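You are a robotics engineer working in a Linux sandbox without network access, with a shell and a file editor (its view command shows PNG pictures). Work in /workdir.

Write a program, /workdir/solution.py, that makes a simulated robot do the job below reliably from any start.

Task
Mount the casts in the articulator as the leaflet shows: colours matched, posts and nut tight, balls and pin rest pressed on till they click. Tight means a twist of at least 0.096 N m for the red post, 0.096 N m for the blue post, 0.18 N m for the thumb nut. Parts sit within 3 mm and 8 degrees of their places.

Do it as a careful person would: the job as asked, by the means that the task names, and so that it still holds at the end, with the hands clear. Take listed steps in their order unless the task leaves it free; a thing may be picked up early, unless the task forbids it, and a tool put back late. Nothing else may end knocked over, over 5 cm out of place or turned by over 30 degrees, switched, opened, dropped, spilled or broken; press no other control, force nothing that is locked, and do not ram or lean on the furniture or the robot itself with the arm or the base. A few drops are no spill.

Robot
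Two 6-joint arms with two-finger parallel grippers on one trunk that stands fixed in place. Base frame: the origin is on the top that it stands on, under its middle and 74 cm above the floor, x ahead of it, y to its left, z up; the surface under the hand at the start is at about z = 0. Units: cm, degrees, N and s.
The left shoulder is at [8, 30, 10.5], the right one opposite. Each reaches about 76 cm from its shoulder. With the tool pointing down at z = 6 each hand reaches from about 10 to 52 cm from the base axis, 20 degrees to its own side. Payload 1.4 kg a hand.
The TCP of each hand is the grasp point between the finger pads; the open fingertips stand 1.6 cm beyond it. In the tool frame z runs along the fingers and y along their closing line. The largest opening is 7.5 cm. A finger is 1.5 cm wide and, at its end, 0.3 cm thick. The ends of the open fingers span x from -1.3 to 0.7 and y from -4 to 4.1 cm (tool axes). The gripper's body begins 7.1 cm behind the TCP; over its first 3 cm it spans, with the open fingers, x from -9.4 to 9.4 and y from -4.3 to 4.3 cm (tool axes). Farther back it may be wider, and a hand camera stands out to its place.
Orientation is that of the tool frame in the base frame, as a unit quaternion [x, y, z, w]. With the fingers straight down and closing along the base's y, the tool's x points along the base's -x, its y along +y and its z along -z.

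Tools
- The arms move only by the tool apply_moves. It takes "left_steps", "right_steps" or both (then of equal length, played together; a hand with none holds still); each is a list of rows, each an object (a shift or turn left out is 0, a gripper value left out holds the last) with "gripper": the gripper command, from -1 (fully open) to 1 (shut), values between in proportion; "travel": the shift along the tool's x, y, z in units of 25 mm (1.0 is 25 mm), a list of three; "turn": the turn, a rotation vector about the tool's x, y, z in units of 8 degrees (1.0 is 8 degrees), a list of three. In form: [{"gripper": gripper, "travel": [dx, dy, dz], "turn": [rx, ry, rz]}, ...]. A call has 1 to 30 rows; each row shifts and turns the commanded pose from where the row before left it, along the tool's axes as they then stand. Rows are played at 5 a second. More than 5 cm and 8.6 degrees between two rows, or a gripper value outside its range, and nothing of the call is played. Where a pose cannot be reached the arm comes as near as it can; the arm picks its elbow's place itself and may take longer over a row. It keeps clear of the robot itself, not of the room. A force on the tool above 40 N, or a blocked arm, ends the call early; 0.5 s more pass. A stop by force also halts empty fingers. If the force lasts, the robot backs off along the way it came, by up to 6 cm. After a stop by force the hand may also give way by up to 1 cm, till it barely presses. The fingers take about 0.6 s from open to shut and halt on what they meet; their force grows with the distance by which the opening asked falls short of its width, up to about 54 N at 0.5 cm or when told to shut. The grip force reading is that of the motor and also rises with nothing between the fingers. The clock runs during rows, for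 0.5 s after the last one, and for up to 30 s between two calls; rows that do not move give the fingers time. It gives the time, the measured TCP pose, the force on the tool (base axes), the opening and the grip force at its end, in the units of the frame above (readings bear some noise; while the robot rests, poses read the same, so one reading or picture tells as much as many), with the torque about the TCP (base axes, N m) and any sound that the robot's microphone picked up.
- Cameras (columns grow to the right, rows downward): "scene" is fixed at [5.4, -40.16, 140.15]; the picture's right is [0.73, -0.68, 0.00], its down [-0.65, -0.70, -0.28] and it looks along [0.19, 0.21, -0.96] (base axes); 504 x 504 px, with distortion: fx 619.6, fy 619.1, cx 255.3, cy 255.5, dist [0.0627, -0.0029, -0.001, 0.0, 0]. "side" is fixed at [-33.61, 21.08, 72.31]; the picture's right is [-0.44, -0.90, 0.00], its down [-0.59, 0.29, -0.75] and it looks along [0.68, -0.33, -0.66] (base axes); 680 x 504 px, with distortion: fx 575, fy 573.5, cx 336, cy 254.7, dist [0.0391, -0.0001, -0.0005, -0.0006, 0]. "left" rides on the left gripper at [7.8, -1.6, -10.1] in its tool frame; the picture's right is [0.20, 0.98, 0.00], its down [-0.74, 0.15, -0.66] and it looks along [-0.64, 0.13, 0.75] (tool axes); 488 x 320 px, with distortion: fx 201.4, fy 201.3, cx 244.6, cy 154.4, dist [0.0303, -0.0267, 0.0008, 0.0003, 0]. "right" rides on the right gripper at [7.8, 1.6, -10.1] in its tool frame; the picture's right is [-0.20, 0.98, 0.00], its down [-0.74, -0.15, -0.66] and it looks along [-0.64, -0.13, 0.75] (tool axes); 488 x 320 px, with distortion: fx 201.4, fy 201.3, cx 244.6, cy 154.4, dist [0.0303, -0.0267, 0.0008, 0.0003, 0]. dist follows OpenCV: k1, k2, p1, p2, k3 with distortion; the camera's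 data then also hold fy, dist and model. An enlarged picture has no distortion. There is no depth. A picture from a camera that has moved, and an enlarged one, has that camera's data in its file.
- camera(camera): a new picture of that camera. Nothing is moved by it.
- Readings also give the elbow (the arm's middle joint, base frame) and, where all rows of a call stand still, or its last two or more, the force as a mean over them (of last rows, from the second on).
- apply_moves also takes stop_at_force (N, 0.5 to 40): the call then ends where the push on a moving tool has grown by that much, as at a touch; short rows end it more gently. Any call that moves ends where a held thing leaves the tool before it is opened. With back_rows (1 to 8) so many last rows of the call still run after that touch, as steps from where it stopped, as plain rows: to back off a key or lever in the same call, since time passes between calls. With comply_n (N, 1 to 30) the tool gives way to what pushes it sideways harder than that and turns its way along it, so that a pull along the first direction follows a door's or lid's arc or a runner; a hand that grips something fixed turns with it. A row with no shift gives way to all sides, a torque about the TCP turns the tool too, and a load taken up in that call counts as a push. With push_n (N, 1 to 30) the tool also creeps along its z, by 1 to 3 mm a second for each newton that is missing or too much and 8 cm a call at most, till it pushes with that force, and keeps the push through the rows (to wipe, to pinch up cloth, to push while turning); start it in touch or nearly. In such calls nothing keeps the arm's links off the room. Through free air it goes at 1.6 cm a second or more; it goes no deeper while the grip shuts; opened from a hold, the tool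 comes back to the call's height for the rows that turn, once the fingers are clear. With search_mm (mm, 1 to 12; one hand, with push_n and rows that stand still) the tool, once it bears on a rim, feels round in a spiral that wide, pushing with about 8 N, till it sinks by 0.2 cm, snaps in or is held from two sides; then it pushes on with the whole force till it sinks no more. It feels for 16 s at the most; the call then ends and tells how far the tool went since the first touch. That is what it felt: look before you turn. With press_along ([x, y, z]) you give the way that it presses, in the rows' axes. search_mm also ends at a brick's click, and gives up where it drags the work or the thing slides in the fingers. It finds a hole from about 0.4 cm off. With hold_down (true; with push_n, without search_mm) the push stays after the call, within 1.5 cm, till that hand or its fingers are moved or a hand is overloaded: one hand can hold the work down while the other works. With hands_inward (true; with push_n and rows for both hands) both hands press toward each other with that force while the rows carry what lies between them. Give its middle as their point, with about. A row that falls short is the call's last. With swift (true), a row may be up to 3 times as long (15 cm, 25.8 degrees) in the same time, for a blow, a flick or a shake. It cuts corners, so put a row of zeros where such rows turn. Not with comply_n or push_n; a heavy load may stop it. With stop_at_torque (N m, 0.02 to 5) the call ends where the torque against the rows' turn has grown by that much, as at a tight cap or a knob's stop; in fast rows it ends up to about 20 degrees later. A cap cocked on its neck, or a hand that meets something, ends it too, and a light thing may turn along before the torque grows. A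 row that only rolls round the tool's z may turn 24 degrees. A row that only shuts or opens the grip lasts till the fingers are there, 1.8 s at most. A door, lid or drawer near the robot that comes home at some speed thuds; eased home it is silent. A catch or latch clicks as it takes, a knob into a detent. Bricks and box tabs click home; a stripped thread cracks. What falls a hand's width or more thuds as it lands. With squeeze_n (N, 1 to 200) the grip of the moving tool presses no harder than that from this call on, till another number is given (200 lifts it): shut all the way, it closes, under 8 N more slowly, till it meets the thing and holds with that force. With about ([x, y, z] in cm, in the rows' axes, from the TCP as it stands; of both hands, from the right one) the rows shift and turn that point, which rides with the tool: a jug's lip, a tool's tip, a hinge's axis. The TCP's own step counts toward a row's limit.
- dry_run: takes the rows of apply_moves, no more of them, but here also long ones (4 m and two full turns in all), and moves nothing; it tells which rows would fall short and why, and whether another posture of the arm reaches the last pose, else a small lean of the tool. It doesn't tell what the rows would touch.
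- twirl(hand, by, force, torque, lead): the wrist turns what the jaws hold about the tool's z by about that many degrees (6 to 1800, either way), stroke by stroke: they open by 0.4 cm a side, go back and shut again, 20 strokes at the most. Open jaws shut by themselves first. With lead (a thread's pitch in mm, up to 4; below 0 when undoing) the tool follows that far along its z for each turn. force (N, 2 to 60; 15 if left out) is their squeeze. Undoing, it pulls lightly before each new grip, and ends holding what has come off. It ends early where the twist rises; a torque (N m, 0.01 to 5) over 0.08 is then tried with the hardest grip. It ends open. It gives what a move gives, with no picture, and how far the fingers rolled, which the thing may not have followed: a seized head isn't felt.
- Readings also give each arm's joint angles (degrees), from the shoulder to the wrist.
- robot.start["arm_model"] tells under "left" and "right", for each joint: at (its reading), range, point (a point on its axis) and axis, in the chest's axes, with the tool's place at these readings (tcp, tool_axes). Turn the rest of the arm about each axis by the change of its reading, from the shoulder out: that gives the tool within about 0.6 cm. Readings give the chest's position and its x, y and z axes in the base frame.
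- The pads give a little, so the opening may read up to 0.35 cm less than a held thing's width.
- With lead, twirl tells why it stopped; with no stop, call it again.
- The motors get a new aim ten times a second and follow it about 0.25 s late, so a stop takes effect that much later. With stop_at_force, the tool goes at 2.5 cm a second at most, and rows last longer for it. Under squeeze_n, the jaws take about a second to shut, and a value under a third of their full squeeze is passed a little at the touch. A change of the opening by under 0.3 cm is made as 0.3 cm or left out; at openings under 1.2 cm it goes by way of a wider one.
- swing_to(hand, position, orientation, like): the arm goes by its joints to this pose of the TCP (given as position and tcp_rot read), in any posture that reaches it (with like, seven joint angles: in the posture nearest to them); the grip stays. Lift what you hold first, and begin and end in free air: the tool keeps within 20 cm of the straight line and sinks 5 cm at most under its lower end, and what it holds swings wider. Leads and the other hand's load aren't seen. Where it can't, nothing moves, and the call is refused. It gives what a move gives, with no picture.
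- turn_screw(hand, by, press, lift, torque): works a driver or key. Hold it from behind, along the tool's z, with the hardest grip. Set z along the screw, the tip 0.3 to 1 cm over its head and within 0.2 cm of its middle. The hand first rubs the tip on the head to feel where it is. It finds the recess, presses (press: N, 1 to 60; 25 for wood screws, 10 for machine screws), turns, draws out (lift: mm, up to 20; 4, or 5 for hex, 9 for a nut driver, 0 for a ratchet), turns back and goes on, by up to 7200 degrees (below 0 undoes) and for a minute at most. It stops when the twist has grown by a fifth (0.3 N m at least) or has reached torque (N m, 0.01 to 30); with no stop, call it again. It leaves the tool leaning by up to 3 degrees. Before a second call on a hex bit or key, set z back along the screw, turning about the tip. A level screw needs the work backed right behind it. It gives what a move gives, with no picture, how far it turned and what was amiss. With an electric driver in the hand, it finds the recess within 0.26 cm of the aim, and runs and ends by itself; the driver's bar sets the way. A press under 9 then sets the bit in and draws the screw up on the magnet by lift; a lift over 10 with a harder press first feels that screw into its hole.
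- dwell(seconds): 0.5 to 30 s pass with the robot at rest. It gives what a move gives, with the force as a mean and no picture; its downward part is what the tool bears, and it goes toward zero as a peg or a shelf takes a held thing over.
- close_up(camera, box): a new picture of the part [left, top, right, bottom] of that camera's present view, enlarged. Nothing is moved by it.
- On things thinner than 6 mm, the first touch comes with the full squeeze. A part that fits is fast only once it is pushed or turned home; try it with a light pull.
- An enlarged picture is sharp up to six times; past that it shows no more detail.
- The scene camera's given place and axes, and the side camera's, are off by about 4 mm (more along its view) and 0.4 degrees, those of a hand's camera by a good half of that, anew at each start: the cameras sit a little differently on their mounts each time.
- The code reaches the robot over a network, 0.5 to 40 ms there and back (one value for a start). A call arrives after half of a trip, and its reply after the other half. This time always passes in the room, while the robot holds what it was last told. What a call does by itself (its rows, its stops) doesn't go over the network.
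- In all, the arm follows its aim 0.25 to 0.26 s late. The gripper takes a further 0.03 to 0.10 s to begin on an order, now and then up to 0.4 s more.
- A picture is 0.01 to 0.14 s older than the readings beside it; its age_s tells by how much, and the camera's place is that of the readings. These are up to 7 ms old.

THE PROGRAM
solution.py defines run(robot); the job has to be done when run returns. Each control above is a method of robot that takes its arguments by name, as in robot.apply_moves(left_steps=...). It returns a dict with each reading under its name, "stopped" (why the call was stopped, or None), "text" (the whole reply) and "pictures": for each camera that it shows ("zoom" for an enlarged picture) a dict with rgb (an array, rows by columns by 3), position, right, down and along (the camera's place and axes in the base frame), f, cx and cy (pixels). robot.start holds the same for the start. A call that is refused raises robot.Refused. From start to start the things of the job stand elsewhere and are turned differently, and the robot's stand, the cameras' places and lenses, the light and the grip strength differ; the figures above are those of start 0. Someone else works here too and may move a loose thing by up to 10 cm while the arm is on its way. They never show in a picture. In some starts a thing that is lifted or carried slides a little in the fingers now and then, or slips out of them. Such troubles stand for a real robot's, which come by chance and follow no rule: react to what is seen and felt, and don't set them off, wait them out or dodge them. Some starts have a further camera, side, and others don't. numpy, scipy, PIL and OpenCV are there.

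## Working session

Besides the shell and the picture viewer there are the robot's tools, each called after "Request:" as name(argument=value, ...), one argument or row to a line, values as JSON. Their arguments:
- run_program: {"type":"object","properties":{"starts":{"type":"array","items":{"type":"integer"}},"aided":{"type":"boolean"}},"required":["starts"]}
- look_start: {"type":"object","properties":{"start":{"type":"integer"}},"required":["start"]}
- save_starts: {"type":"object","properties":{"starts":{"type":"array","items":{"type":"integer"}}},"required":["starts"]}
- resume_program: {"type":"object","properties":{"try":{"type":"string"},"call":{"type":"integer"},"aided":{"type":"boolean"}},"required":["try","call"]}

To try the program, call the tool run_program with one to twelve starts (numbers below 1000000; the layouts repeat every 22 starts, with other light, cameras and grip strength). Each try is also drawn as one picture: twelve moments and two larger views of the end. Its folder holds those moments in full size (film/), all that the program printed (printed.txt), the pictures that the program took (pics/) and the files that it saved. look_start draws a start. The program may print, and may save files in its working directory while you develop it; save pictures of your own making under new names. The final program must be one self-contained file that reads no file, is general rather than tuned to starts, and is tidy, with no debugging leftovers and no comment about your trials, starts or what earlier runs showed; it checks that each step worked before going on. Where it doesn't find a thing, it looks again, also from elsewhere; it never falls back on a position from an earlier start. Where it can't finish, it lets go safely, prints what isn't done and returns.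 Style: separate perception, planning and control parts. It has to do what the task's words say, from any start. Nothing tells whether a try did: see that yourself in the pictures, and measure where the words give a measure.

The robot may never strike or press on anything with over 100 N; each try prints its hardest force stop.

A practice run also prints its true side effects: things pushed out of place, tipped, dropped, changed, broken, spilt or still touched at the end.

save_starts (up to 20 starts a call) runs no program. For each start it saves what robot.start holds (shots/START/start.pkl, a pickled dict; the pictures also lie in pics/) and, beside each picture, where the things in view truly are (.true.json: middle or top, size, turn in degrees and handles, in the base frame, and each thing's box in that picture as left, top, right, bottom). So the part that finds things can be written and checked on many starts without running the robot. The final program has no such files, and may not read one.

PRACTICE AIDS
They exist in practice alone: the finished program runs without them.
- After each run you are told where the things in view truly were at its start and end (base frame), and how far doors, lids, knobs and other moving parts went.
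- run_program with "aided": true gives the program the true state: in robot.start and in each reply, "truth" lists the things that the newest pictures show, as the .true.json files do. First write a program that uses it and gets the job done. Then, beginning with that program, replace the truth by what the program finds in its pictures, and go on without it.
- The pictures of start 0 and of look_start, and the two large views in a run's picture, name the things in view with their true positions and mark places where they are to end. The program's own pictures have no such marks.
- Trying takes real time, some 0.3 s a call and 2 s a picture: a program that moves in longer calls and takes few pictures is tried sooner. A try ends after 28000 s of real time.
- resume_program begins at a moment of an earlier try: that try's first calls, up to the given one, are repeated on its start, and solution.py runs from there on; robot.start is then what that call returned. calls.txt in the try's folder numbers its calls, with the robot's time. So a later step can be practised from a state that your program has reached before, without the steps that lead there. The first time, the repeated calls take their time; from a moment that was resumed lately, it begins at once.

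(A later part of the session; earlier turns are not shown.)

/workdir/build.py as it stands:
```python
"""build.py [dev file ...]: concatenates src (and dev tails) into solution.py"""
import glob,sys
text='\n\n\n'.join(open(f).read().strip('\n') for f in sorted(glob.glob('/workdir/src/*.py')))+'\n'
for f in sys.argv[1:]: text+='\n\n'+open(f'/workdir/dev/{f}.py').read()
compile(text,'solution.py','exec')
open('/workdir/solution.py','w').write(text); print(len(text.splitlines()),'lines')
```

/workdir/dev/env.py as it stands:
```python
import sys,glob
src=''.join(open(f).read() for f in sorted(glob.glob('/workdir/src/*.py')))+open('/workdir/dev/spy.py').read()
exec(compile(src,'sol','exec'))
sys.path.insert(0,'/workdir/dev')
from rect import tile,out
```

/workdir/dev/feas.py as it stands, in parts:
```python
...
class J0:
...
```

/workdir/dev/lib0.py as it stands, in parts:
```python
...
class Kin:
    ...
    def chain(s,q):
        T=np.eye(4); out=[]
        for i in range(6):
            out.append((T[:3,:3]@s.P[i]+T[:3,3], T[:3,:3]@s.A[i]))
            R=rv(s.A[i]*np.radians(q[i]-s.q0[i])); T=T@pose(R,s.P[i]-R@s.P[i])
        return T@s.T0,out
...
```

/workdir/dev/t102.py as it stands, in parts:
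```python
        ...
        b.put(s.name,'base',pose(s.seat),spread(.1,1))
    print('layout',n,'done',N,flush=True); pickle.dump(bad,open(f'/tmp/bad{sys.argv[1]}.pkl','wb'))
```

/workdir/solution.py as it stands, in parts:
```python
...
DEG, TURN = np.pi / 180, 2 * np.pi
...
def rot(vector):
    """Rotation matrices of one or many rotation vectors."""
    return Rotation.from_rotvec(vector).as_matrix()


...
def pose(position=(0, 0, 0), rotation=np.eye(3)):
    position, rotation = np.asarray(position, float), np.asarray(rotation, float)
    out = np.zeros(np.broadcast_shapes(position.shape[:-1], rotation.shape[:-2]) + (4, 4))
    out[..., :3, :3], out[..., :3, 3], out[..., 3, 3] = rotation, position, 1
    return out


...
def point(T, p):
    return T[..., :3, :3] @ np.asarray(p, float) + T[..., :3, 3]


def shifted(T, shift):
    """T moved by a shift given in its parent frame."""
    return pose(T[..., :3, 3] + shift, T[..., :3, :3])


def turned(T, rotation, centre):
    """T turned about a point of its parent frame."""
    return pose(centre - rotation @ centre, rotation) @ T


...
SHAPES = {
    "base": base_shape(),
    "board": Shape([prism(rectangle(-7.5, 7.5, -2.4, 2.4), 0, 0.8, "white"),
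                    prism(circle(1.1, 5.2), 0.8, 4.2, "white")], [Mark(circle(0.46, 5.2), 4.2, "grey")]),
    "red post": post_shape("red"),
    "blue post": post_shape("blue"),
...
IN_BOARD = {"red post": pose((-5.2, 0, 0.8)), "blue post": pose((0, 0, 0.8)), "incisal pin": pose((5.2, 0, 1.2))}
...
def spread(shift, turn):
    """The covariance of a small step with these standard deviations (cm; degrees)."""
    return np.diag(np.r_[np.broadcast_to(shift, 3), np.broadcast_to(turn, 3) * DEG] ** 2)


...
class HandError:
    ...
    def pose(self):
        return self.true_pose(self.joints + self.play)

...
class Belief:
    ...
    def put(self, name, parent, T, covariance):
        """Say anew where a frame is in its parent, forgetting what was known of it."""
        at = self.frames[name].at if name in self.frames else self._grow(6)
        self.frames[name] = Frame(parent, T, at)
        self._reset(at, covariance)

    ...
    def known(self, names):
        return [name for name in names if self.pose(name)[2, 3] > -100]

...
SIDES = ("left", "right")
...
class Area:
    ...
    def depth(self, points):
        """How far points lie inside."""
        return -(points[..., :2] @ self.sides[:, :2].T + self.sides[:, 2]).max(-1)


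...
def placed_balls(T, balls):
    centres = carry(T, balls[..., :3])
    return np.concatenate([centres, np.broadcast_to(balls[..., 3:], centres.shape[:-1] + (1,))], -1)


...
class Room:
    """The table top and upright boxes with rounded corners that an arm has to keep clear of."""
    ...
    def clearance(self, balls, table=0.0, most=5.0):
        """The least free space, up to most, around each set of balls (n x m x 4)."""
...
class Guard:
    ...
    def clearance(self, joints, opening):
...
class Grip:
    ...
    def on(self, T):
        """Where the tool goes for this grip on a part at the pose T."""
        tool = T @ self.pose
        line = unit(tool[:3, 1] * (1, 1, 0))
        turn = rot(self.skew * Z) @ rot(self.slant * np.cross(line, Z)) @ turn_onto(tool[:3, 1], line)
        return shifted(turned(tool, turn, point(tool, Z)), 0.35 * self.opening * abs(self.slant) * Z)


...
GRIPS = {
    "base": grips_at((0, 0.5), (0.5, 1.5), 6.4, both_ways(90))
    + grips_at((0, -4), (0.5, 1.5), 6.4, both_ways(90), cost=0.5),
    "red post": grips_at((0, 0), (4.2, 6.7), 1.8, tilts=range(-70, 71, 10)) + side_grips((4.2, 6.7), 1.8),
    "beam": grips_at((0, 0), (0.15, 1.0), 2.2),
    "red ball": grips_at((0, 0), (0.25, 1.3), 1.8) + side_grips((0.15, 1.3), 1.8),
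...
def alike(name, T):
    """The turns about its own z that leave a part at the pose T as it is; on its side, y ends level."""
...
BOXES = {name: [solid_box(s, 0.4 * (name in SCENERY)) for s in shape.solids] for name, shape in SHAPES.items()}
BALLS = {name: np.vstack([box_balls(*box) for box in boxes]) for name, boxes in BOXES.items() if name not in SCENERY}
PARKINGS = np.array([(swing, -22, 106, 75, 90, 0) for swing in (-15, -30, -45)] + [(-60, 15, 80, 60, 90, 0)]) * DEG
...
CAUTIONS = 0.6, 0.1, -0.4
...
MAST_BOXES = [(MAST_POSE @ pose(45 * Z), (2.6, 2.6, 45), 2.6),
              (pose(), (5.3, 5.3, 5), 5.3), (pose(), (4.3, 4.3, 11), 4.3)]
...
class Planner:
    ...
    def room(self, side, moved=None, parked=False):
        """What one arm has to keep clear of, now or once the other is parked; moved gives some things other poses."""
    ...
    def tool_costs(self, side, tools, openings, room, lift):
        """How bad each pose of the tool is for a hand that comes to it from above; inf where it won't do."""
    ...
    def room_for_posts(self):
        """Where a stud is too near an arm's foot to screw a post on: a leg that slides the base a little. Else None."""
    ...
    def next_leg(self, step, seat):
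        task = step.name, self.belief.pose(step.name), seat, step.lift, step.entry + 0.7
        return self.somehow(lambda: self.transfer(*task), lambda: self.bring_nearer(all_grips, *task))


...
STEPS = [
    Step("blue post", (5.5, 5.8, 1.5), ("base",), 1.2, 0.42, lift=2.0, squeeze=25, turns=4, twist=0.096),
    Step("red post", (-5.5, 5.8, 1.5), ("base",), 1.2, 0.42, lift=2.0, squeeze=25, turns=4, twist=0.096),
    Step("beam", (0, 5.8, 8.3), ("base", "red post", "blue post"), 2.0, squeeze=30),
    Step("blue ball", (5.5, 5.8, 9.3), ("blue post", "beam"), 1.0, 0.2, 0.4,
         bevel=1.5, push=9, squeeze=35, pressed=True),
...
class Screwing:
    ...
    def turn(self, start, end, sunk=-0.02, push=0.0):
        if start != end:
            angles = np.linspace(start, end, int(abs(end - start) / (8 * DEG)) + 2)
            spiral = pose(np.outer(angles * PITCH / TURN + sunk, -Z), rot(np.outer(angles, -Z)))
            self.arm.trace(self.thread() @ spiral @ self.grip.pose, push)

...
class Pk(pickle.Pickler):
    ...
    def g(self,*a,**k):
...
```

```bash
cd /workdir && ls -la /tmp/bad*.pkl /tmp/*.log /tmp/mc* 2>/dev/null; grep -l "NONE" /tmp/bash_jobs.*/*/stdout 2>/dev/null | tail -5
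```

```text
-rw-r--r-- 1 agent agent 1831 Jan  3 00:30 /tmp/bad1.pkl
-rw-r--r-- 1 agent agent  991 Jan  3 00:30 /tmp/bad2.pkl
```

```bash
cd /workdir && cp -r src src_065shove && rm -r src && cp -r src_062 src && cp solution_051.py solution.py; cat dev/t20.py | head -20; sed -n 1,30p dev/feas.py; cat > dev/t111.py <<'E'
from feas import *
rng=np.random.default_rng(int(sys.argv[1])); bad=[]; N=0
for n in map(int,sys.argv[2:]):
    J=J0(n); b=J.belief; P=J.planner; l=P.room_for_posts()
    if l: b.put('base',None,l.goal,spread(.1,1))
    B=b.pose('base')
    for s in STEPS:
        G=B@pose(s.seat); T0=b.pose(s.name); c=point(T0,SHAPES[s.name].centre)
        if s.name not in IN_BOARD:
            k=0
            for _ in range(60):
                a=rng.uniform(0,TURN); d=rng.uniform(5,10); T=shifted(turned(T0,rot(rng.uniform(-90,90)*DEG*Z),c),d*np.array([np.cos(a),np.sin(a),0]))
                boxes=[(b.pose(m)@pose(ce),h,r) for m in b.known(SHAPES) if m!=s.name for ce,h,r in BOXES[m]]+MAST_BOXES+[(pose(h.chain.foot),(3.7,10.1,6.7),.1) for h in b.hands.values()]
                if Room(boxes).clearance(placed_balls(T,BALLS[s.name])[None],np.inf)[0]<1 or J.finder.table.depth(T[:3,3])<SHAPES[s.name].radius+1: continue
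                b.put(s.name,None,T,spread(.1,1)); t=time.time(); N+=1; k+=1
                P.caution,P.parking=CAUTIONS[0],PARKINGS[0]
                def easy(gs):
                    tools,op=np.array([g.on(T) for g in gs]),np.array([g.opening for g in gs])
                    return any(np.isfinite(P.tool_costs(side,tools,op,P.room(side,{s.name:T},True),s.lift).min()) for side in SIDES) or None
                gs=[replace(g,pose=turn@g.pose) for turn in alike(s.name,T) for g in GRIPS[s.name]]
                if not easy(gs):
                    l=P.next_leg(s,G)
                    print(n,s.name,point(T,SHAPES[s.name].centre)[:2].round(1),'NONE' if l is None else 'ok caution %.1f slant %.0f'%(P.caution,l.grip.slant/DEG),'%.0fs'%(time.time()-t),flush=True); bad.append((n,s.name,T,l is None))
                if k==6: break
        b.put(s.name,'base',pose(s.seat),spread(.1,1))
    print('layout',n,'done',N,flush=True); pickle.dump(bad,open(f'/tmp/bad{sys.argv[1]}.pkl','wb'))
E
cd dev; (OMP_NUM_THREADS=1 timeout 1500 python3 t111.py 11 0 1 2 3 4 5 8 9 10 11 > /tmp/mc11.txt 2>&1 &) ; (OMP_NUM_THREADS=1 timeout 1500 python3 t111.py 12 12 13 14 15 16 17 18 19 20 21 > /tmp/mc12.txt 2>&1 &); sleep 500; cat /tmp/mc11.txt /tmp/mc12.txt
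```

```text
from feas import *
def why(J,name,T,grips,parking=PARKINGS[0],top=4):
    P=J.planner; P.parking=parking
    for side in SIDES:
        G=[(g,tn) for g in grips for tn in alike(name,T)]; tools=np.array([T@tn@g.pose for g,tn in G]); h=J.belief.hands[side]
        q,sl=h.joints_for(tools); op=grips[0].opening
        gd=P.guards[side].clearance(q,op); cl=P.room(side,{name:T},True).clearance(arm_balls(h,side,q,op),.45)
        sc=np.minimum(np.minimum(gd-.5,cl),sl/DEG/5)
        for k in np.argsort(-sc)[:top]: print(side,'guard %.2f room %.2f slack %.1f'%(gd[k],cl[k],sl[k]/DEG),(q[k]/DEG).round(),tools[k][:3,2])
if __name__=='__main__':
    J=J0(11); print({n:J.belief.pose(n)[:2,3].round() for n in SHAPES if norm(J.belief.pose(n)[:2,3]-(12,-22))<20})
    why(J,'thumb nut',J.belief.pose('thumb nut'),GRIPS['thumb nut'])
    why(J,'thumb nut',J.belief.pose('thumb nut'),GRIPS['thumb nut'],PARKINGS[2],2)
from env import *
SEED=int(os.environ.get('SEED',0)); MIRROR=bool(os.environ.get('MIRROR'))
def undist(p):
    K=np.array([[p['f'],0,p['cx']-.5],[0,p.get('fy',p['f']),p['cy']-.5],[0,0,1]]); K2=K.copy(); K2[1,1]=K2[0,0]
    return dict(p,rgb=cv2.undistort(p['rgb'],K,np.array(p.get('dist',[0]*5),float),None,K2))
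class R0:
    def __init__(s,n): s.start=pickle.load(open(f'/workdir/shots/{n}/start.pkl','rb'))
class J0:
    def __init__(s,n,mirror=False):
        Spy.truth={}; r=R0(n); s.belief=b=Belief(); st=r.start
        for k in SIDES: b.add_hand(k,Chain(st['arm_model'][k],np.array(st['chest position'])),st)
        s.eyes=Eyes(r,b); s.finder=Finder(b,s.eyes); s.planner=Planner(b,s.finder); v=View(Picture(undist(st['pictures']['scene'])),b.pose('scene camera'),s.eyes.arms_in('scene')); s.finder.table=Area(np.vstack([s.finder.table.corners,bare_table(v)*(1,-1 if mirror else 1,1)])); seed_from_truth(s,n)
        if SEED:
            rng=np.random.default_rng(SEED*100+n)
            for h in b.hands.values(): h.values[:11]=rng.normal(size=11)*np.r_[.7,.5,.25,np.array([.4,.4,.3,.2,.2,2.2,2.2,3.2])*DEG]
        if mirror:
            for k,f in b.frames.items():
                if k in SHAPES and f.parent is None and f.pose[2,3]>-100:
                    c=point(f.pose,SHAPES[k].centre); ax=f.pose[:3,2] if lies(f.pose) and k!='leaflet' else f.pose[:3,0 if k in ('board','red post','blue post') else 1]
                    f.pose=shifted(turned(f.pose,rot(-2*np.arctan2(ax[1],ax[0])*Z),c),-2*c[1]*Y)
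LAY=[0,1,2,3,4,5,50,51]+list(range(8,22))
if __name__=='__main__':
  for n in ([int(a) for a in sys.argv[1:]] or LAY):
    J=J0(n,MIRROR); b=J.belief; row=[]; t=time.time(); l=J.planner.room_for_posts()
    if l: row.append(f'SLIDE {l.side[0]}{l.cost:.0f}'); b.put('base',None,l.goal,spread(.1,1))
    B=b.pose('base')
    for s in STEPS:
        G=B@pose(s.seat)
        row.append(''.join(w[0] for w in s.name.split())+':')
        for k in range(4):
0 blue ball [13.2 32.9] ok caution -0.4 slant 0 3s
0 pin rest [ -0.5 -23.6] ok caution 0.6 slant 14 3s
0 thumb nut [ 72.4 -44.9] ok caution 0.6 slant 14 2s
layout 0 done 66
layout 1 done 126
2 blue ball [64.  19.8] ok caution 0.6 slant 0 1s
2 blue ball [58.2 15.1] ok caution 0.6 slant 0 1s
2 red ball [23.  -1.5] ok caution 0.6 slant 0 4s
2 red ball [ 36.6 -12.1] NONE 11s
layout 2 done 192
3 blue ball [74.  36.5] ok caution 0.6 slant 14 3s
3 blue ball [71.9 39.8] NONE 18s
3 blue ball [73.7 34.2] NONE 7s
3 blue ball [74.4 31.8] ok caution 0.6 slant 14 3s
3 blue ball [74.5 32.5] NONE 7s
3 green plate [14.5 33.9] ok caution 0.6 slant 0 1s
3 pin rest [75.1 45.5] NONE 3s
3 pin rest [74.  45.2] NONE 4s
3 pin rest [73.8 52.8] NONE 4s
3 pin rest [76.2 41.4] NONE 4s
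3 wax bite [ 27.5 -25.9] ok caution 0.6 slant 0 1s
3 wax bite [ 14.4 -34.6] NONE 3s
3 wax bite [ 14.3 -26.4] ok caution -0.4 slant 0 2s
3 upper arm [61.1 27.6] ok caution 0.6 slant 0 1s
3 upper arm [55.6 14.7] ok caution 0.6 slant 0 1s
layout 3 done 258
4 beam [60.  37.4] ok caution 0.6 slant 0 0s
4 blue ball [72.6 52. ] NONE 7s
4 blue ball [72.2 44.4] ok caution 0.6 slant -14 3s
4 blue ball [63.7 43. ] ok caution 0.6 slant 0 1s
4 blue ball [71.7 48.2] ok caution 0.6 slant -14 3s
4 blue ball [62.6 52.3] ok caution 0.6 slant 0 1s
4 upper arm [68.  18.2] ok caution 0.6 slant 14 2s
4 upper arm [67.7 25.9] ok caution 0.6 slant 0 1s
layout 4 done 324
5 red ball [ -3.1 -23. ] ok caution 0.6 slant 0 1s
5 red ball [ -0.3 -22.2] ok caution 0.6 slant 14 5s
5 wax bite [ 14.8 -25.2] ok caution 0.1 slant 0 3s
5 upper arm [67.5 15.5] ok caution 0.6 slant 0 0s
5 upper arm [61.7 19.6] ok caution 0.6 slant 0 0s
5 upper arm [59.6 19.4] ok caution 0.6 slant 0 1s
layout 5 done 390
8 red ball [ 6.6 -4.7] ok caution 0.6 slant 0 1s
8 pin rest [73.6 37. ] ok caution 0.6 slant 14 2s
8 wax bite [  0.9 -14.8] ok caution 0.6 slant 0 1s
layout 8 done 456
9 red ball [ 14.7 -29.2] ok caution 0.1 slant 14 7s
9 red ball [ 20. -23.] ok caution 0.6 slant 0 3s
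9 red ball [ 20.6 -22.8] ok caution 0.6 slant 0 1s
9 wax bite [0.8 9.3] ok caution 0.6 slant 0 1s
9 upper arm [69.6 33.4] ok caution 0.6 slant 0 1s
9 upper arm [61.5 21.8] ok caution 0.6 slant 0 1s
9 upper arm [66.8 19.8] ok caution 0.6 slant 0 1s
9 upper arm [58.7 24.2] ok caution 0.6 slant 0 1s
layout 9 done 522
10 blue ball [66.6 36. ] ok caution 0.6 slant 0 1s
10 blue ball [64.5 37.8] ok caution 0.6 slant 0 3s
10 blue ball [64.7 31.6] ok caution 0.6 slant 0 1s
10 blue ball [51.8 27.5] ok caution 0.6 slant 0 1s
10 upper arm [65.9 24. ] ok caution 0.6 slant 0 0s
10 upper arm [64.7 15.2] ok caution 0.6 slant 0 0s
layout 10 done 588
11 blue ball [57.4 41.6] ok caution 0.6 slant 0 3s
11 red ball [ 37.5 -18.4] ok caution 0.6 slant 0 1s
11 red ball [ 38.6 -21.9] ok caution 0.6 slant 0 1s
11 red ball [ 32.2 -15.3] ok caution 0.6 slant 0 1s
11 red ball [ 39.  -19.8] ok caution 0.6 slant 0 3s
layout 11 done 654
12 blue ball [3.3 6.7] ok caution 0.6 slant 0 4s
12 red ball [ 41.3 -11.8] ok caution 0.6 slant 0 3s
12 red ball [37.2 -2.6] ok caution 0.6 slant 0 1s
layout 12 done 66
layout 13 done 132
14 red ball [23.3 -3.3] ok caution 0.6 slant 0 1s
14 upper arm [63.7 12.7] NONE 4s
layout 14 done 198
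15 blue ball [66.9 45.9] ok caution 0.6 slant 0 1s
15 green plate [15.1 30.3] ok caution -0.4 slant 0 4s
15 upper arm [64.7 33.4] ok caution 0.6 slant 0 0s
15 upper arm [72.3 40.4] ok caution 0.6 slant 0 0s
15 upper arm [66.2 28.2] ok caution 0.6 slant 0 0s
layout 15 done 264
layout 16 done 330
17 pin rest [13.8 31.3] ok caution -0.4 slant 0 2s
17 wax bite [ 14.7 -27.9] ok caution 0.6 slant 0 3s
layout 17 done 396
18 blue ball [ 15.6 -16.6] ok caution 0.6 slant 0 2s
18 blue ball [11.5 -3.7] ok caution 0.6 slant 0 1s
18 pin rest [13.1 33.4] ok caution 0.1 slant 14 4s
18 upper cast [ 70.4 -39.4] ok caution 0.6 slant 0 1s
layout 18 done 462
19 blue ball [48.4 45. ] ok caution 0.6 slant 0 3s
19 thumb nut [53.6 -7.5] NONE 5s
layout 19 done 528
20 blue ball [45.8 10.6] ok caution 0.6 slant 0 1s
20 red ball [ 22.1 -23.3] ok caution 0.6 slant 0 3s
20 upper arm [63.9 19.9] ok caution 0.6 slant 0 0s
layout 20 done 594
21 blue ball [66.8 43.2] ok caution 0.6 slant 0 2s
21 red ball [ 12.  -27.9] ok caution -0.4 slant -14 10s
21 green plate [14.2 29.8] ok caution 0.6 slant 0 1s
21 pin rest [71.7 48.9] ok caution 0.6 slant -14 2s
21 pin rest [76.9 39.7] NONE 4s
21 pin rest [71.8 48.8] ok caution 0.6 slant -14 2s
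21 wax bite [ 18.3 -35.3] ok caution 0.6 slant 0 1s
21 wax bite [ 14.9 -25.9] ok caution 0.6 slant 0 1s
21 upper arm [70.6 27.2] ok caution 0.6 slant 0 1s
21 upper arm [72.1 22.6] ok caution 0.6 slant 0 1s
layout 21 done 660
```

```bash
cd /workdir && diff -r src_051 src | grep -c '^[<>]'; python3 dev/lint.py; python3 build.py && cp solution.py solution_066.py
```

```text
95
attr? close_up 905
attr? close_up 909
attr? equations 1255
attr? Refused 2440
attr? Counter 2627
attr? vertices 1255
long lines 0 of 3360
3368 lines
```

Request:
run_program(
  starts=[272,273,274,275,276,277,278,279,281,283,284,285],
)

```text
start 272: the program ran to its end; ended at 1121 s after 872 calls; force stops 0; side effects: none; picture: runs/066_start272/film.png
truly, at the start (base frame, cm): articulator base middle [34.6, 8.6, 1.4], turned 111.0 degrees; cross beam middle [47.2, 25.7, 0.5], turned -136.0 degrees; green mounting plate middle [24.9, 32.0, 0.8], turned 95.0 degrees; lower cast middle [12.5, 14.1, 1.9], turned 1.0 degrees; wax bite middle [9.9, -14.6, 0.5], turned 59.0 degrees; upper cast middle [18.5, -3.7, 2.2], turned -142.0 degrees; orange mounting plate middle [21.9, -12.0, 1.5], turned -29.0 degrees; upper arm middle [57.9, 19.1, 0.8], turned -44.0 degrees; incisal pin middle [41.3, 29.5, 7.0], turned -132.0 degrees; red post middle [48.3, 37.0, 5.2], turned -132.0 degrees; red hinge ball middle [11.8, 1.2, 0.9], turned -7.0 degrees; blue post middle [44.7, 33.2, 5.2], turned -132.0 degrees; blue hinge ball middle [42.1, 48.5, 0.9], turned -123.0 degrees; pin rest middle [66.9, 34.3, 0.6], turned -71.0 degrees; thumb nut middle [26.8, -29.3, 0.8], turned 141.0 degrees; parts board middle [44.7, 33.2, 2.1], turned -132.0 degrees
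truly, at the end (base frame, cm): articulator base middle [34.6, 8.6, 1.4], turned 111.0 degrees; cross beam middle [28.5, 6.3, 8.8], turned 111.0 degrees; green mounting plate middle [34.0, 8.4, 2.3], turned 109.0 degrees; lower cast middle [34.0, 8.4, 4.4], turned 108.0 degrees; wax bite middle [33.6, 8.2, 6.3], turned 109.0 degrees; upper cast middle [34.0, 8.4, 8.6], turned 112.0 degrees; orange mounting plate middle [34.1, 8.4, 11.7], turned 112.0 degrees; upper arm middle [34.4, 8.5, 11.6], turned 110.0 degrees; incisal pin middle [40.3, 10.8, 8.5], turned -147.0 degrees; red post middle [30.6, 1.2, 5.9], turned 166.0 degrees; red hinge ball middle [30.5, 1.2, 10.6], turned -75.0 degrees; blue post middle [26.6, 11.5, 5.9], turned 47.0 degrees; blue hinge ball middle [26.6, 11.5, 10.6], turned 90.0 degrees; pin rest middle [40.3, 10.9, 2.1], turned -101.0 degrees; thumb nut middle [34.1, 8.4, 12.8], turned -171.0 degrees; putty base tub middle [21.9, -44.5, 3.8], turned -125.0 degrees

start 273: the program ran to its end; ended at 1337 s after 1065 calls; force stops 0; side effects: none; picture: runs/066_start273/film.png
truly, at the start (base frame, cm): articulator base middle [22.7, 26.1, 1.4], turned 140.0 degrees; cross beam middle [43.6, 30.9, 0.5], turned -104.0 degrees; green mounting plate middle [4.7, -13.6, 0.8], turned -74.0 degrees; lower cast middle [23.7, -1.1, 1.9], turned 56.0 degrees; wax bite middle [9.0, 11.8, 0.5], turned -75.0 degrees; upper cast middle [15.4, 2.8, 2.2], turned 48.0 degrees; orange mounting plate middle [29.1, 11.4, 1.5], turned -81.0 degrees; upper arm middle [64.7, 28.7, 0.8], turned 65.0 degrees; incisal pin middle [35.9, 38.2, 7.0], turned -133.0 degrees; red post middle [42.9, 45.6, 5.2], turned -133.0 degrees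; red hinge ball middle [14.1, -19.4, 0.9], turned 156.0 degrees; blue post middle [39.4, 41.8, 5.2], turned -133.0 degrees; blue hinge ball middle [37.1, 13.6, 0.9], turned 167.0 degrees; pin rest middle [51.8, 49.7, 0.6], turned 82.0 degrees; thumb nut middle [21.2, 8.7, 0.8], turned -172.0 degrees; putty base tub middle [21.9, -37.5, 3.8], turned -125.0 degrees
truly, at the end (base frame, cm): articulator base middle [23.9, 24.8, 1.4], turned 153.0 degrees; cross beam middle [21.0, 19.1, 8.8], turned 153.0 degrees; green mounting plate middle [23.7, 24.2, 2.3], turned 152.0 degrees; lower cast middle [23.7, 24.2, 4.4], turned 151.0 degrees; wax bite middle [23.4, 23.8, 6.3], turned 154.0 degrees; upper cast middle [23.6, 24.3, 8.6], turned 155.0 degrees; orange mounting plate middle [23.6, 24.3, 11.7], turned 155.0 degrees; upper arm middle [23.8, 24.6, 11.6], turned 153.0 degrees; incisal pin middle [26.9, 30.3, 8.5], turned -150.0 degrees; red post middle [26.0, 16.6, 5.9], turned -58.0 degrees; red hinge ball middle [26.0, 16.6, 10.6], turned -46.0 degrees; blue post middle [16.1, 21.5, 5.9], turned 89.0 degrees; blue hinge ball middle [16.1, 21.5, 10.6], turned -81.0 degrees; pin rest middle [26.7, 30.3, 2.1], turned 157.0 degrees; thumb nut middle [23.6, 24.3, 12.8], turned -124.0 degrees; putty base tub middle [21.9, -37.5, 3.8], turned -125.0 degrees

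start 274: the program ran to its end; ended at 1219 s after 924 calls; force stops 0; side effects: none; picture: runs/066_start274/film.png
truly, at the start (base frame, cm): articulator base middle [36.3, 11.1, 1.4], turned 145.0 degrees; cross beam middle [48.1, 24.7, 0.5], turned -131.0 degrees; green mounting plate middle [19.5, 24.1, 0.8], turned 29.0 degrees; lower cast middle [17.2, -5.3, 1.9], turned -121.0 degrees; wax bite middle [7.9, -15.4, 0.5], turned -105.0 degrees; upper cast middle [25.4, 0.1, 2.2], turned 33.0 degrees; orange mounting plate middle [11.1, 9.3, 1.5], turned 149.0 degrees; upper arm middle [62.1, 20.0, 0.8], turned -103.0 degrees; incisal pin middle [40.6, 29.1, 7.0], turned -136.0 degrees; red post middle [48.1, 36.2, 5.2], turned -136.0 degrees; red hinge ball middle [41.5, -2.0, 0.9], turned 37.0 degrees; blue post middle [44.3, 32.6, 5.2], turned -136.0 degrees; blue hinge ball middle [56.9, 34.5, 0.9], turned 167.0 degrees; pin rest middle [20.3, 32.4, 0.6], turned -135.0 degrees; thumb nut middle [18.1, 14.2, 0.8], turned 29.0 degrees; parts board middle [44.3, 32.6, 2.1], turned -136.0 degrees
truly, at the end (base frame, cm): articulator base middle [36.3, 11.1, 1.4], turned 145.0 degrees; cross beam middle [32.6, 5.8, 8.8], turned 145.0 degrees; green mounting plate middle [35.9, 10.5, 2.3], turned 143.0 degrees; lower cast middle [35.9, 10.5, 4.4], turned 142.0 degrees; wax bite middle [35.7, 10.2, 6.3], turned 142.0 degrees; upper cast middle [35.9, 10.6, 8.6], turned 144.0 degrees; orange mounting plate middle [36.0, 10.6, 11.7], turned 144.0 degrees; upper arm middle [36.2, 10.9, 11.6], turned 144.0 degrees; incisal pin middle [40.0, 16.0, 8.5], turned -166.0 degrees; red post middle [37.1, 2.6, 5.9], turned -46.0 degrees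; red hinge ball middle [37.1, 2.6, 10.6], turned 178.0 degrees; blue post middle [28.1, 9.0, 5.9], turned 59.0 degrees; blue hinge ball middle [28.1, 9.0, 10.6], turned -166.0 degrees; pin rest middle [39.8, 16.1, 2.1], turned -120.0 degrees; thumb nut middle [36.0, 10.6, 12.8], turned -78.0 degrees; putty base tub middle [21.9, -44.5, 3.8], turned -125.0 degrees

start 275: the program ran to its end; ended at 1118 s after 854 calls; force stops 0; side effects: none; picture: runs/066_start275/film.png
truly, at the start (base frame, cm): articulator base middle [35.7, 14.1, 1.4], turned 76.0 degrees; cross beam middle [48.6, 31.0, 0.5], turned -123.0 degrees; green mounting plate middle [19.3, 21.0, 0.8], turned 49.0 degrees; lower cast middle [15.7, -13.5, 1.9], turned -128.0 degrees; wax bite middle [26.6, -8.5, 0.5], turned 39.0 degrees; upper cast middle [13.4, -1.9, 2.2], turned 45.0 degrees; orange mounting plate middle [14.7, 9.6, 1.5], turned 119.0 degrees; upper arm middle [55.9, 22.7, 0.8], turned -45.0 degrees; incisal pin middle [36.9, 37.5, 7.0], turned -144.0 degrees; red post middle [45.2, 43.5, 5.2], turned -144.0 degrees; red hinge ball middle [32.2, -25.0, 0.9], turned 155.0 degrees; blue post middle [41.0, 40.4, 5.2], turned -144.0 degrees; blue hinge ball middle [57.0, 47.3, 0.9], turned -122.0 degrees; pin rest middle [34.3, 54.0, 0.6], turned -141.0 degrees; thumb nut middle [11.8, -21.8, 0.8], turned -19.0 degrees; parts board middle [41.0, 40.4, 2.1], turned -144.0 degrees
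truly, at the end (base frame, cm): articulator base middle [35.7, 14.2, 1.4], turned 75.0 degrees; cross beam middle [29.5, 15.9, 8.8], turned 75.0 degrees; green mounting plate middle [35.1, 14.3, 2.3], turned 75.0 degrees; lower cast middle [35.0, 14.3, 4.4], turned 75.0 degrees; wax bite middle [34.6, 14.4, 6.3], turned 76.0 degrees; upper cast middle [35.0, 14.3, 8.6], turned 76.0 degrees; orange mounting plate middle [35.0, 14.3, 11.7], turned 77.0 degrees; upper arm middle [35.5, 14.2, 11.6], turned 74.0 degrees; incisal pin middle [41.7, 12.4, 8.5], turned 172.0 degrees; red post middle [28.1, 10.5, 5.9], turned 155.0 degrees; blue post middle [30.9, 21.2, 5.9], turned 66.0 degrees; blue hinge ball middle [30.9, 21.2, 10.6], turned 88.0 degrees; pin rest middle [41.7, 12.6, 2.1], turned 114.0 degrees; thumb nut middle [35.0, 14.2, 12.8], turned -15.0 degrees; putty base tub middle [21.9, -37.5, 3.8], turned -125.0 degrees; parts board middle [40.9, 40.5, 2.1], turned -145.0 degrees

start 276: the program ran to its end; ended at 1094 s after 820 calls; force stops 0; side effects: none; picture: runs/066_start276/film.png
truly, at the start (base frame, cm): articulator base middle [30.5, 7.8, 1.4], turned -96.0 degrees; cross beam middle [34.9, 27.8, 0.5], turned -86.0 degrees; green mounting plate middle [24.7, -8.4, 0.8], turned 9.0 degrees; lower cast middle [40.5, -35.8, 1.9], turned -60.0 degrees; wax bite middle [37.6, -16.2, 0.5], turned -155.0 degrees; upper cast middle [43.7, -6.2, 2.2], turned 97.0 degrees; orange mounting plate middle [10.9, -4.0, 1.5], turned -86.0 degrees; upper arm middle [46.4, 30.5, 0.8], turned 179.0 degrees; incisal pin middle [22.3, 27.2, 7.0], turned -95.0 degrees; red post middle [23.2, 37.4, 5.2], turned -95.0 degrees; red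 hinge ball middle [35.3, -7.3, 0.9], turned -155.0 degrees; blue post middle [22.8, 32.2, 5.2], turned -95.0 degrees; blue hinge ball middle [9.0, 10.9, 0.9], turned 26.0 degrees; pin rest middle [41.1, 47.6, 0.6], turned 31.0 degrees; thumb nut middle [29.1, -21.2, 0.8], turned -109.0 degrees; parts board middle [22.8, 32.2, 2.1], turned -95.0 degrees
truly, at the end (base frame, cm): articulator base middle [30.5, 7.8, 1.4], turned -96.0 degrees; cross beam middle [36.9, 7.1, 8.8], turned -96.0 degrees; green mounting plate middle [31.1, 7.7, 2.3], turned -97.0 degrees; lower cast middle [31.1, 7.7, 4.4], turned -98.0 degrees; wax bite middle [31.6, 7.7, 6.3], turned -98.0 degrees; upper cast middle [31.1, 7.7, 8.6], turned -96.0 degrees; orange mounting plate middle [31.1, 7.8, 11.7], turned -95.0 degrees; upper arm middle [30.7, 7.8, 11.6], turned -97.0 degrees; incisal pin middle [24.4, 8.5, 8.5], turned -168.0 degrees; red post middle [37.5, 12.6, 5.9], turned 116.0 degrees; red hinge ball middle [37.5, 12.6, 10.6], turned 89.0 degrees; blue post middle [36.3, 1.6, 5.9], turned 100.0 degrees; blue hinge ball middle [36.3, 1.6, 10.6], turned -148.0 degrees; pin rest middle [24.4, 8.4, 2.1], turned 60.0 degrees; thumb nut middle [31.1, 7.8, 12.8], turned 112.0 degrees; parts board middle [22.7, 32.3, 2.1], turned -95.0 degrees

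start 277: the program ran to its end; ended at 1179 s after 995 calls; force stops 0; side effects: none; picture: runs/066_start277/film.png
truly, at the start (base frame, cm): articulator base middle [37.9, 17.5, 1.4], turned -93.0 degrees; cross beam middle [29.1, 41.2, 0.5], turned -70.0 degrees; green mounting plate middle [20.7, 25.1, 0.8], turned 165.0 degrees; lower cast middle [8.2, 11.2, 1.9], turned 87.0 degrees; wax bite middle [36.2, -24.5, 0.5], turned -169.0 degrees; upper cast middle [20.3, 14.5, 2.2], turned 128.0 degrees; orange mounting plate middle [29.7, -5.7, 1.5], turned -91.0 degrees; upper arm middle [46.2, 42.9, 0.8], turned -55.0 degrees; incisal pin middle [21.1, 32.8, 7.0], turned -86.0 degrees; red post middle [20.5, 43.0, 5.2], turned -86.0 degrees; red hinge ball middle [45.2, -13.4, 0.9], turned 17.0 degrees; blue post middle [20.9, 37.8, 5.2], turned -86.0 degrees; blue hinge ball middle [37.8, 58.4, 0.9], turned -95.0 degrees; pin rest middle [24.3, 57.6, 0.6], turned -166.0 degrees; thumb nut middle [14.5, -2.0, 0.8], turned -46.0 degrees; parts board middle [20.9, 37.8, 2.1], turned -86.0 degrees
truly, at the end (base frame, cm): articulator base middle [37.9, 17.6, 1.4], turned -94.0 degrees; cross beam middle [44.3, 17.1, 8.8], turned -94.0 degrees; green mounting plate middle [38.6, 17.5, 2.3], turned -96.0 degrees; lower cast middle [38.6, 17.5, 4.4], turned -97.0 degrees; wax bite middle [39.0, 17.4, 6.3], turned -97.0 degrees; upper cast middle [38.6, 17.4, 8.6], turned -94.0 degrees; orange mounting plate middle [38.5, 17.4, 11.7], turned -94.0 degrees; upper arm middle [38.2, 17.5, 11.6], turned -95.0 degrees; incisal pin middle [31.7, 18.1, 8.5], turned -86.0 degrees; red post middle [44.7, 22.6, 5.9], turned 107.0 degrees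; red hinge ball middle [44.7, 22.6, 10.6], turned -75.0 degrees; blue post middle [43.9, 11.6, 5.9], turned 109.0 degrees; blue hinge ball middle [43.9, 11.6, 10.6], turned -134.0 degrees; pin rest middle [31.8, 18.0, 2.1], turned 119.0 degrees; thumb nut middle [38.5, 17.4, 12.8], turned -17.0 degrees; parts board middle [20.8, 37.8, 2.1], turned -87.0 degrees

start 278: the program ran to its end; ended at 1157 s after 907 calls; force stops 0; side effects: none; picture: runs/066_start278/film.png
truly, at the start (base frame, cm): articulator base middle [29.4, 17.4, 1.4], turned -141.0 degrees; cross beam middle [50.1, 25.9, 0.5], turned -129.0 degrees; green mounting plate middle [11.9, 11.5, 0.8], turned 90.0 degrees; lower cast middle [10.1, -9.0, 1.9], turned 133.0 degrees; wax bite middle [23.2, -21.0, 0.5], turned -22.0 degrees; upper cast middle [34.5, -6.6, 2.2], turned -131.0 degrees; orange mounting plate middle [24.6, 1.3, 1.5], turned -49.0 degrees; upper arm middle [55.9, 15.6, 0.8], turned -45.0 degrees; incisal pin middle [41.4, 27.4, 7.0], turned -120.0 degrees; red post middle [46.6, 36.3, 5.2], turned -120.0 degrees; red hinge ball middle [15.9, -5.7, 0.9], turned 105.0 degrees; blue post middle [44.0, 31.8, 5.2], turned -120.0 degrees; blue hinge ball middle [43.3, 41.6, 0.9], turned -110.0 degrees; pin rest middle [63.0, 29.4, 0.6], turned -107.0 degrees; thumb nut middle [37.2, 0.8, 0.8], turned -120.0 degrees; parts board middle [44.0, 31.8, 2.1], turned -120.0 degrees
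truly, at the end (base frame, cm): articulator base middle [29.4, 17.3, 1.4], turned -141.0 degrees; cross beam middle [33.4, 12.3, 8.8], turned 39.0 degrees; green mounting plate middle [29.8, 16.8, 2.3], turned -143.0 degrees; lower cast middle [29.8, 16.8, 4.4], turned -143.0 degrees; wax bite middle [30.1, 16.4, 6.3], turned -140.0 degrees; upper cast middle [29.8, 16.8, 8.6], turned -139.0 degrees; orange mounting plate middle [29.8, 16.8, 11.7], turned -138.0 degrees; upper arm middle [29.6, 17.2, 11.6], turned -142.0 degrees; incisal pin middle [25.6, 22.1, 8.5], turned -133.0 degrees; red post middle [37.7, 15.7, 5.9], turned -151.0 degrees; red hinge ball middle [37.7, 15.7, 10.6], turned -107.0 degrees; blue post middle [29.1, 8.9, 5.9], turned -46.0 degrees; blue hinge ball middle [29.1, 8.9, 10.6], turned -166.0 degrees; pin rest middle [25.5, 22.1, 2.1], turned -63.0 degrees; thumb nut middle [29.8, 16.8, 12.8], turned -26.0 degrees; putty base tub middle [21.9, -44.5, 3.8], turned -125.0 degrees

start 279: the program ran to its end; ended at 1256 s after 1033 calls; force stops 0; side effects: none; picture: runs/066_start279/film.png
truly, at the start (base frame, cm): articulator base middle [36.2, 14.3, 1.4], turned 122.0 degrees; cross beam middle [55.4, 29.2, 0.5], turned -151.0 degrees; green mounting plate middle [17.7, 21.9, 0.8], turned -94.0 degrees; lower cast middle [26.3, 33.0, 1.9], turned -31.0 degrees; wax bite middle [15.9, 8.1, 0.5], turned -48.0 degrees; upper cast middle [26.8, 1.5, 2.2], turned -123.0 degrees; orange mounting plate middle [4.8, 8.4, 1.5], turned -139.0 degrees; upper arm middle [73.5, 34.6, 0.8], turned 53.0 degrees; incisal pin middle [44.1, 37.1, 7.0], turned -109.0 degrees; red post middle [47.5, 46.7, 5.2], turned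 -109.0 degrees; red hinge ball middle [24.3, -7.5, 0.9], turned 178.0 degrees; blue post middle [45.8, 41.8, 5.2], turned -109.0 degrees; blue hinge ball middle [62.7, 41.5, 0.9], turned -35.0 degrees; pin rest middle [63.6, 18.1, 0.6], turned 104.0 degrees; thumb nut middle [23.7, -22.5, 0.8], turned -60.0 degrees; putty base tub middle [21.9, -37.5, 3.8], turned -125.0 degrees
truly, at the end (base frame, cm): articulator base middle [36.1, 14.3, 1.4], turned 122.0 degrees; cross beam middle [30.7, 10.9, 8.8], turned 122.0 degrees; green mounting plate middle [35.6, 14.0, 2.3], turned 120.0 degrees; lower cast middle [35.6, 13.9, 4.4], turned 120.0 degrees; wax bite middle [35.2, 13.7, 6.3], turned 123.0 degrees; upper cast middle [35.5, 14.0, 8.6], turned 124.0 degrees; orange mounting plate middle [35.5, 14.0, 11.7], turned 125.0 degrees; upper arm middle [35.9, 14.2, 11.6], turned 121.0 degrees; incisal pin middle [41.4, 17.5, 8.5], turned -153.0 degrees; red post middle [33.5, 6.2, 5.9], turned 177.0 degrees; red hinge ball middle [33.5, 6.2, 10.6], turned 150.0 degrees; blue post middle [27.8, 15.6, 5.9], turned -154.0 degrees; blue hinge ball middle [27.8, 15.6, 10.6], turned 91.0 degrees; pin rest middle [41.4, 17.6, 2.1], turned 56.0 degrees; thumb nut middle [35.5, 14.0, 12.8], turned -14.0 degrees; putty base tub middle [21.9, -37.5, 3.8], turned -125.0 degrees

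start 281: the program ran to its end; ended at 1165 s after 933 calls; force stops 0; side effects: none; picture: runs/066_start281/film.png
truly, at the start (base frame, cm): articulator base middle [32.6, 17.6, 1.4], turned -78.0 degrees; cross beam middle [31.6, 41.1, 0.5], turned -87.0 degrees; green mounting plate middle [22.3, 1.1, 0.8], turned 71.0 degrees; lower cast middle [10.6, -0.8, 1.9], turned -104.0 degrees; wax bite middle [23.8, -26.9, 0.5], turned -133.0 degrees; upper cast middle [44.1, -28.5, 2.2], turned -70.0 degrees; orange mounting plate middle [37.8, 1.2, 1.5], turned -92.0 degrees; upper arm middle [43.9, 40.7, 0.8], turned -6.0 degrees; incisal pin middle [23.0, 32.1, 7.0], turned -104.0 degrees; red post middle [25.5, 42.0, 5.2], turned -104.0 degrees; red hinge ball middle [32.1, -6.9, 0.9], turned 163.0 degrees; blue post middle [24.3, 37.0, 5.2], turned -104.0 degrees; blue hinge ball middle [44.1, 55.3, 0.9], turned 127.0 degrees; pin rest middle [18.3, 25.5, 0.6], turned 111.0 degrees; thumb nut middle [16.7, 10.4, 0.8], turned -158.0 degrees; parts board middle [24.3, 37.0, 2.1], turned -104.0 degrees
truly, at the end (base frame, cm): articulator base middle [32.6, 17.6, 1.4], turned -79.0 degrees; cross beam middle [38.9, 18.9, 8.8], turned 101.0 degrees; green mounting plate middle [33.2, 17.7, 2.3], turned -80.0 degrees; lower cast middle [33.2, 17.7, 4.4], turned -81.0 degrees; wax bite middle [33.6, 17.8, 6.3], turned -80.0 degrees; upper cast middle [33.2, 17.7, 8.6], turned -78.0 degrees; orange mounting plate middle [33.2, 17.7, 11.7], turned -78.0 degrees; upper arm middle [32.9, 17.6, 11.6], turned -79.0 degrees; incisal pin middle [26.5, 16.4, 8.5], turned -104.0 degrees; red post middle [37.8, 24.3, 5.9], turned -29.0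 degrees; red hinge ball middle [37.8, 24.3, 10.6], turned 105.0 degrees; blue post middle [40.0, 13.5, 5.9], turned 106.0 degrees; blue hinge ball middle [40.0, 13.5, 10.6], turned -135.0 degrees; pin rest middle [26.6, 16.4, 2.1], turned 171.0 degrees; thumb nut middle [33.2, 17.7, 12.8], turned -125.0 degrees; parts board middle [24.3, 37.0, 2.1], turned -104.0 degrees

start 283: the program ran to its end; ended at 1176 s after 893 calls; force stops 0; side effects: none; picture: runs/066_start283/film.png
truly, at the start (base frame, cm): articulator base middle [16.0, 7.1, 1.4], turned -73.0 degrees; cross beam middle [33.3, 28.5, 0.5], turned -96.0 degrees; green mounting plate middle [31.8, -2.6, 0.8], turned 44.0 degrees; lower cast middle [39.3, 10.4, 1.9], turned -138.0 degrees; wax bite middle [48.8, -25.4, 0.5], turned -59.0 degrees; upper cast middle [36.3, -12.2, 2.2], turned 102.0 degrees; orange mounting plate middle [36.8, -35.4, 1.5], turned 160.0 degrees; upper arm middle [43.5, 25.6, 0.8], turned 0.0 degrees; incisal pin middle [23.5, 27.3, 7.0], turned -88.0 degrees; red post middle [23.3, 37.6, 5.2], turned -88.0 degrees; red hinge ball middle [17.5, -13.9, 0.9], turned -21.0 degrees; blue post middle [23.4, 32.4, 5.2], turned -88.0 degrees; blue hinge ball middle [45.9, 39.0, 0.9], turned 55.0 degrees; pin rest middle [44.9, 46.6, 0.6], turned 62.0 degrees; thumb nut middle [45.1, -3.9, 0.8], turned 40.0 degrees; parts board middle [23.4, 32.4, 2.1], turned -88.0 degrees
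truly, at the end (base frame, cm): articulator base middle [16.0, 7.1, 1.4], turned -72.0 degrees; cross beam middle [22.2, 9.1, 8.8], turned 108.0 degrees; green mounting plate middle [16.6, 7.3, 2.3], turned -74.0 degrees; lower cast middle [16.6, 7.3, 4.4], turned -75.0 degrees; wax bite middle [17.0, 7.5, 6.3], turned -75.0 degrees; upper cast middle [16.5, 7.4, 8.6], turned -75.0 degrees; orange mounting plate middle [16.5, 7.4, 11.7], turned -75.0 degrees; upper arm middle [16.2, 7.3, 11.6], turned -73.0 degrees; incisal pin middle [10.1, 5.3, 8.5], turned 167.0 degrees; red post middle [20.5, 14.3, 5.9], turned -148.0 degrees; red hinge ball middle [20.5, 14.3, 10.6], turned -104.0 degrees; blue post middle [23.8, 3.8, 5.9], turned 152.0 degrees; blue hinge ball middle [23.8, 3.8, 10.6], turned -61.0 degrees; pin rest middle [10.1, 5.3, 2.1], turned 46.0 degrees; thumb nut middle [16.5, 7.4, 12.8], turned 12.0 degrees; parts board middle [23.4, 32.4, 2.1], turned -88.0 degrees

start 284: the program ran to its end; ended at 1348 s after 1096 calls; force stops 0; side effects: none; picture: runs/066_start284/film.png
truly, at the start (base frame, cm): articulator base middle [33.5, 9.1, 1.4], turned -59.0 degrees; cross beam middle [47.9, 24.5, 0.5], turned -130.0 degrees; green mounting plate middle [15.7, 17.2, 0.8], turned 171.0 degrees; lower cast middle [8.1, 8.4, 1.9], turned -179.0 degrees; wax bite middle [2.1, -17.2, 0.5], turned 90.0 degrees; upper cast middle [24.6, -4.3, 2.2], turned -124.0 degrees; orange mounting plate middle [9.0, -6.7, 1.5], turned -162.0 degrees; upper arm middle [57.8, 18.7, 0.8], turned -40.0 degrees; incisal pin middle [38.5, 32.9, 7.0], turned -156.0 degrees; red post middle [47.9, 37.0, 5.2], turned -156.0 degrees; red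 hinge ball middle [26.2, -18.2, 0.9], turned 106.0 degrees; blue post middle [43.1, 34.9, 5.2], turned -156.0 degrees; blue hinge ball middle [48.3, 5.6, 0.9], turned 55.0 degrees; pin rest middle [22.9, 21.3, 0.6], turned 169.0 degrees; thumb nut middle [21.5, -26.8, 0.8], turned 61.0 degrees; parts board middle [43.1, 34.9, 2.1], turned -156.0 degrees
truly, at the end (base frame, cm): articulator base middle [33.5, 9.1, 1.4], turned -59.0 degrees; cross beam middle [39.0, 12.5, 8.8], turned 122.0 degrees; green mounting plate middle [34.0, 9.4, 2.3], turned -60.0 degrees; lower cast middle [34.0, 9.5, 4.4], turned -61.0 degrees; wax bite middle [34.3, 9.7, 6.3], turned -61.0 degrees; upper cast middle [33.9, 9.5, 8.6], turned -60.0 degrees; orange mounting plate middle [33.9, 9.5, 11.7], turned -60.0 degrees; upper arm middle [33.6, 9.4, 11.6], turned -60.0 degrees; incisal pin middle [28.2, 6.0, 8.5], turned 160.0 degrees; red post middle [36.1, 17.1, 5.9], turned 8.0 degrees; red hinge ball middle [36.1, 17.1, 10.6], turned -105.0 degrees; blue post middle [41.8, 7.7, 5.9], turned -170.0 degrees; blue hinge ball middle [41.8, 7.7, 10.6], turned -74.0 degrees; pin rest middle [28.2, 5.9, 2.1], turned 138.0 degrees; thumb nut middle [33.9, 9.5, 12.8], turned 26.0 degrees; putty base tub middle [21.9, -44.5, 3.8], turned -125.0 degrees

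start 285: the program ran to its end; ended at 1181 s after 952 calls; force stops 0; side effects: none; picture: runs/066_start285/film.png
truly, at the start (base frame, cm): articulator base middle [36.8, 7.0, 1.4], turned 20.0 degrees; cross beam middle [45.4, 25.9, 0.5], turned -151.0 degrees; green mounting plate middle [21.7, 25.9, 0.8], turned -91.0 degrees; lower cast middle [15.9, 9.3, 1.9], turned 108.0 degrees; wax bite middle [17.3, -30.3, 0.5], turned -56.0 degrees; upper cast middle [19.0, -5.4, 2.2], turned -141.0 degrees; orange mounting plate middle [28.8, -11.1, 1.5], turned 113.0 degrees; upper arm middle [65.8, 22.2, 0.8], turned 44.0 degrees; incisal pin middle [34.7, 33.8, 7.0], turned -154.0 degrees; red post middle [43.9, 38.2, 5.2], turned -154.0 degrees; red hinge ball middle [12.6, -18.4, 0.9], turned -66.0 degrees; blue post middle [39.3, 35.9, 5.2], turned -154.0 degrees; blue hinge ball middle [61.8, 36.4, 0.9], turned -153.0 degrees; pin rest middle [67.9, 39.7, 0.6], turned 153.0 degrees; thumb nut middle [14.4, -12.8, 0.8], turned -3.0 degrees; putty base tub middle [21.9, -44.5, 3.8], turned -125.0 degrees
truly, at the end (base frame, cm): articulator base middle [36.7, 7.0, 1.4], turned 21.0 degrees; cross beam middle [34.5, 13.1, 8.8], turned -159.0 degrees; green mounting plate middle [36.5, 7.6, 2.3], turned 19.0 degrees; lower cast middle [36.5, 7.6, 4.4], turned 18.0 degrees; wax bite middle [36.4, 8.0, 6.3], turned 18.0 degrees; upper cast middle [36.6, 7.6, 8.6], turned 20.0 degrees; orange mounting plate middle [36.7, 7.6, 11.7], turned 20.0 degrees; upper arm middle [36.7, 7.2, 11.6], turned 21.0 degrees; incisal pin middle [38.9, 1.2, 8.5], turned 177.0 degrees; red post middle [29.3, 11.1, 5.9], turned 147.0 degrees; red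 hinge ball middle [29.3, 11.1, 10.6], turned -150.0 degrees; blue post middle [39.6, 15.0, 5.9], turned -18.0 degrees; blue hinge ball middle [39.6, 15.0, 10.6], turned 89.0 degrees; pin rest middle [38.9, 1.3, 2.1], turned 139.0 degrees; thumb nut middle [36.7, 7.5, 12.8], turned -33.0 degrees; putty base tub middle [21.9, -44.5, 3.8], turned -125.0 degrees
```

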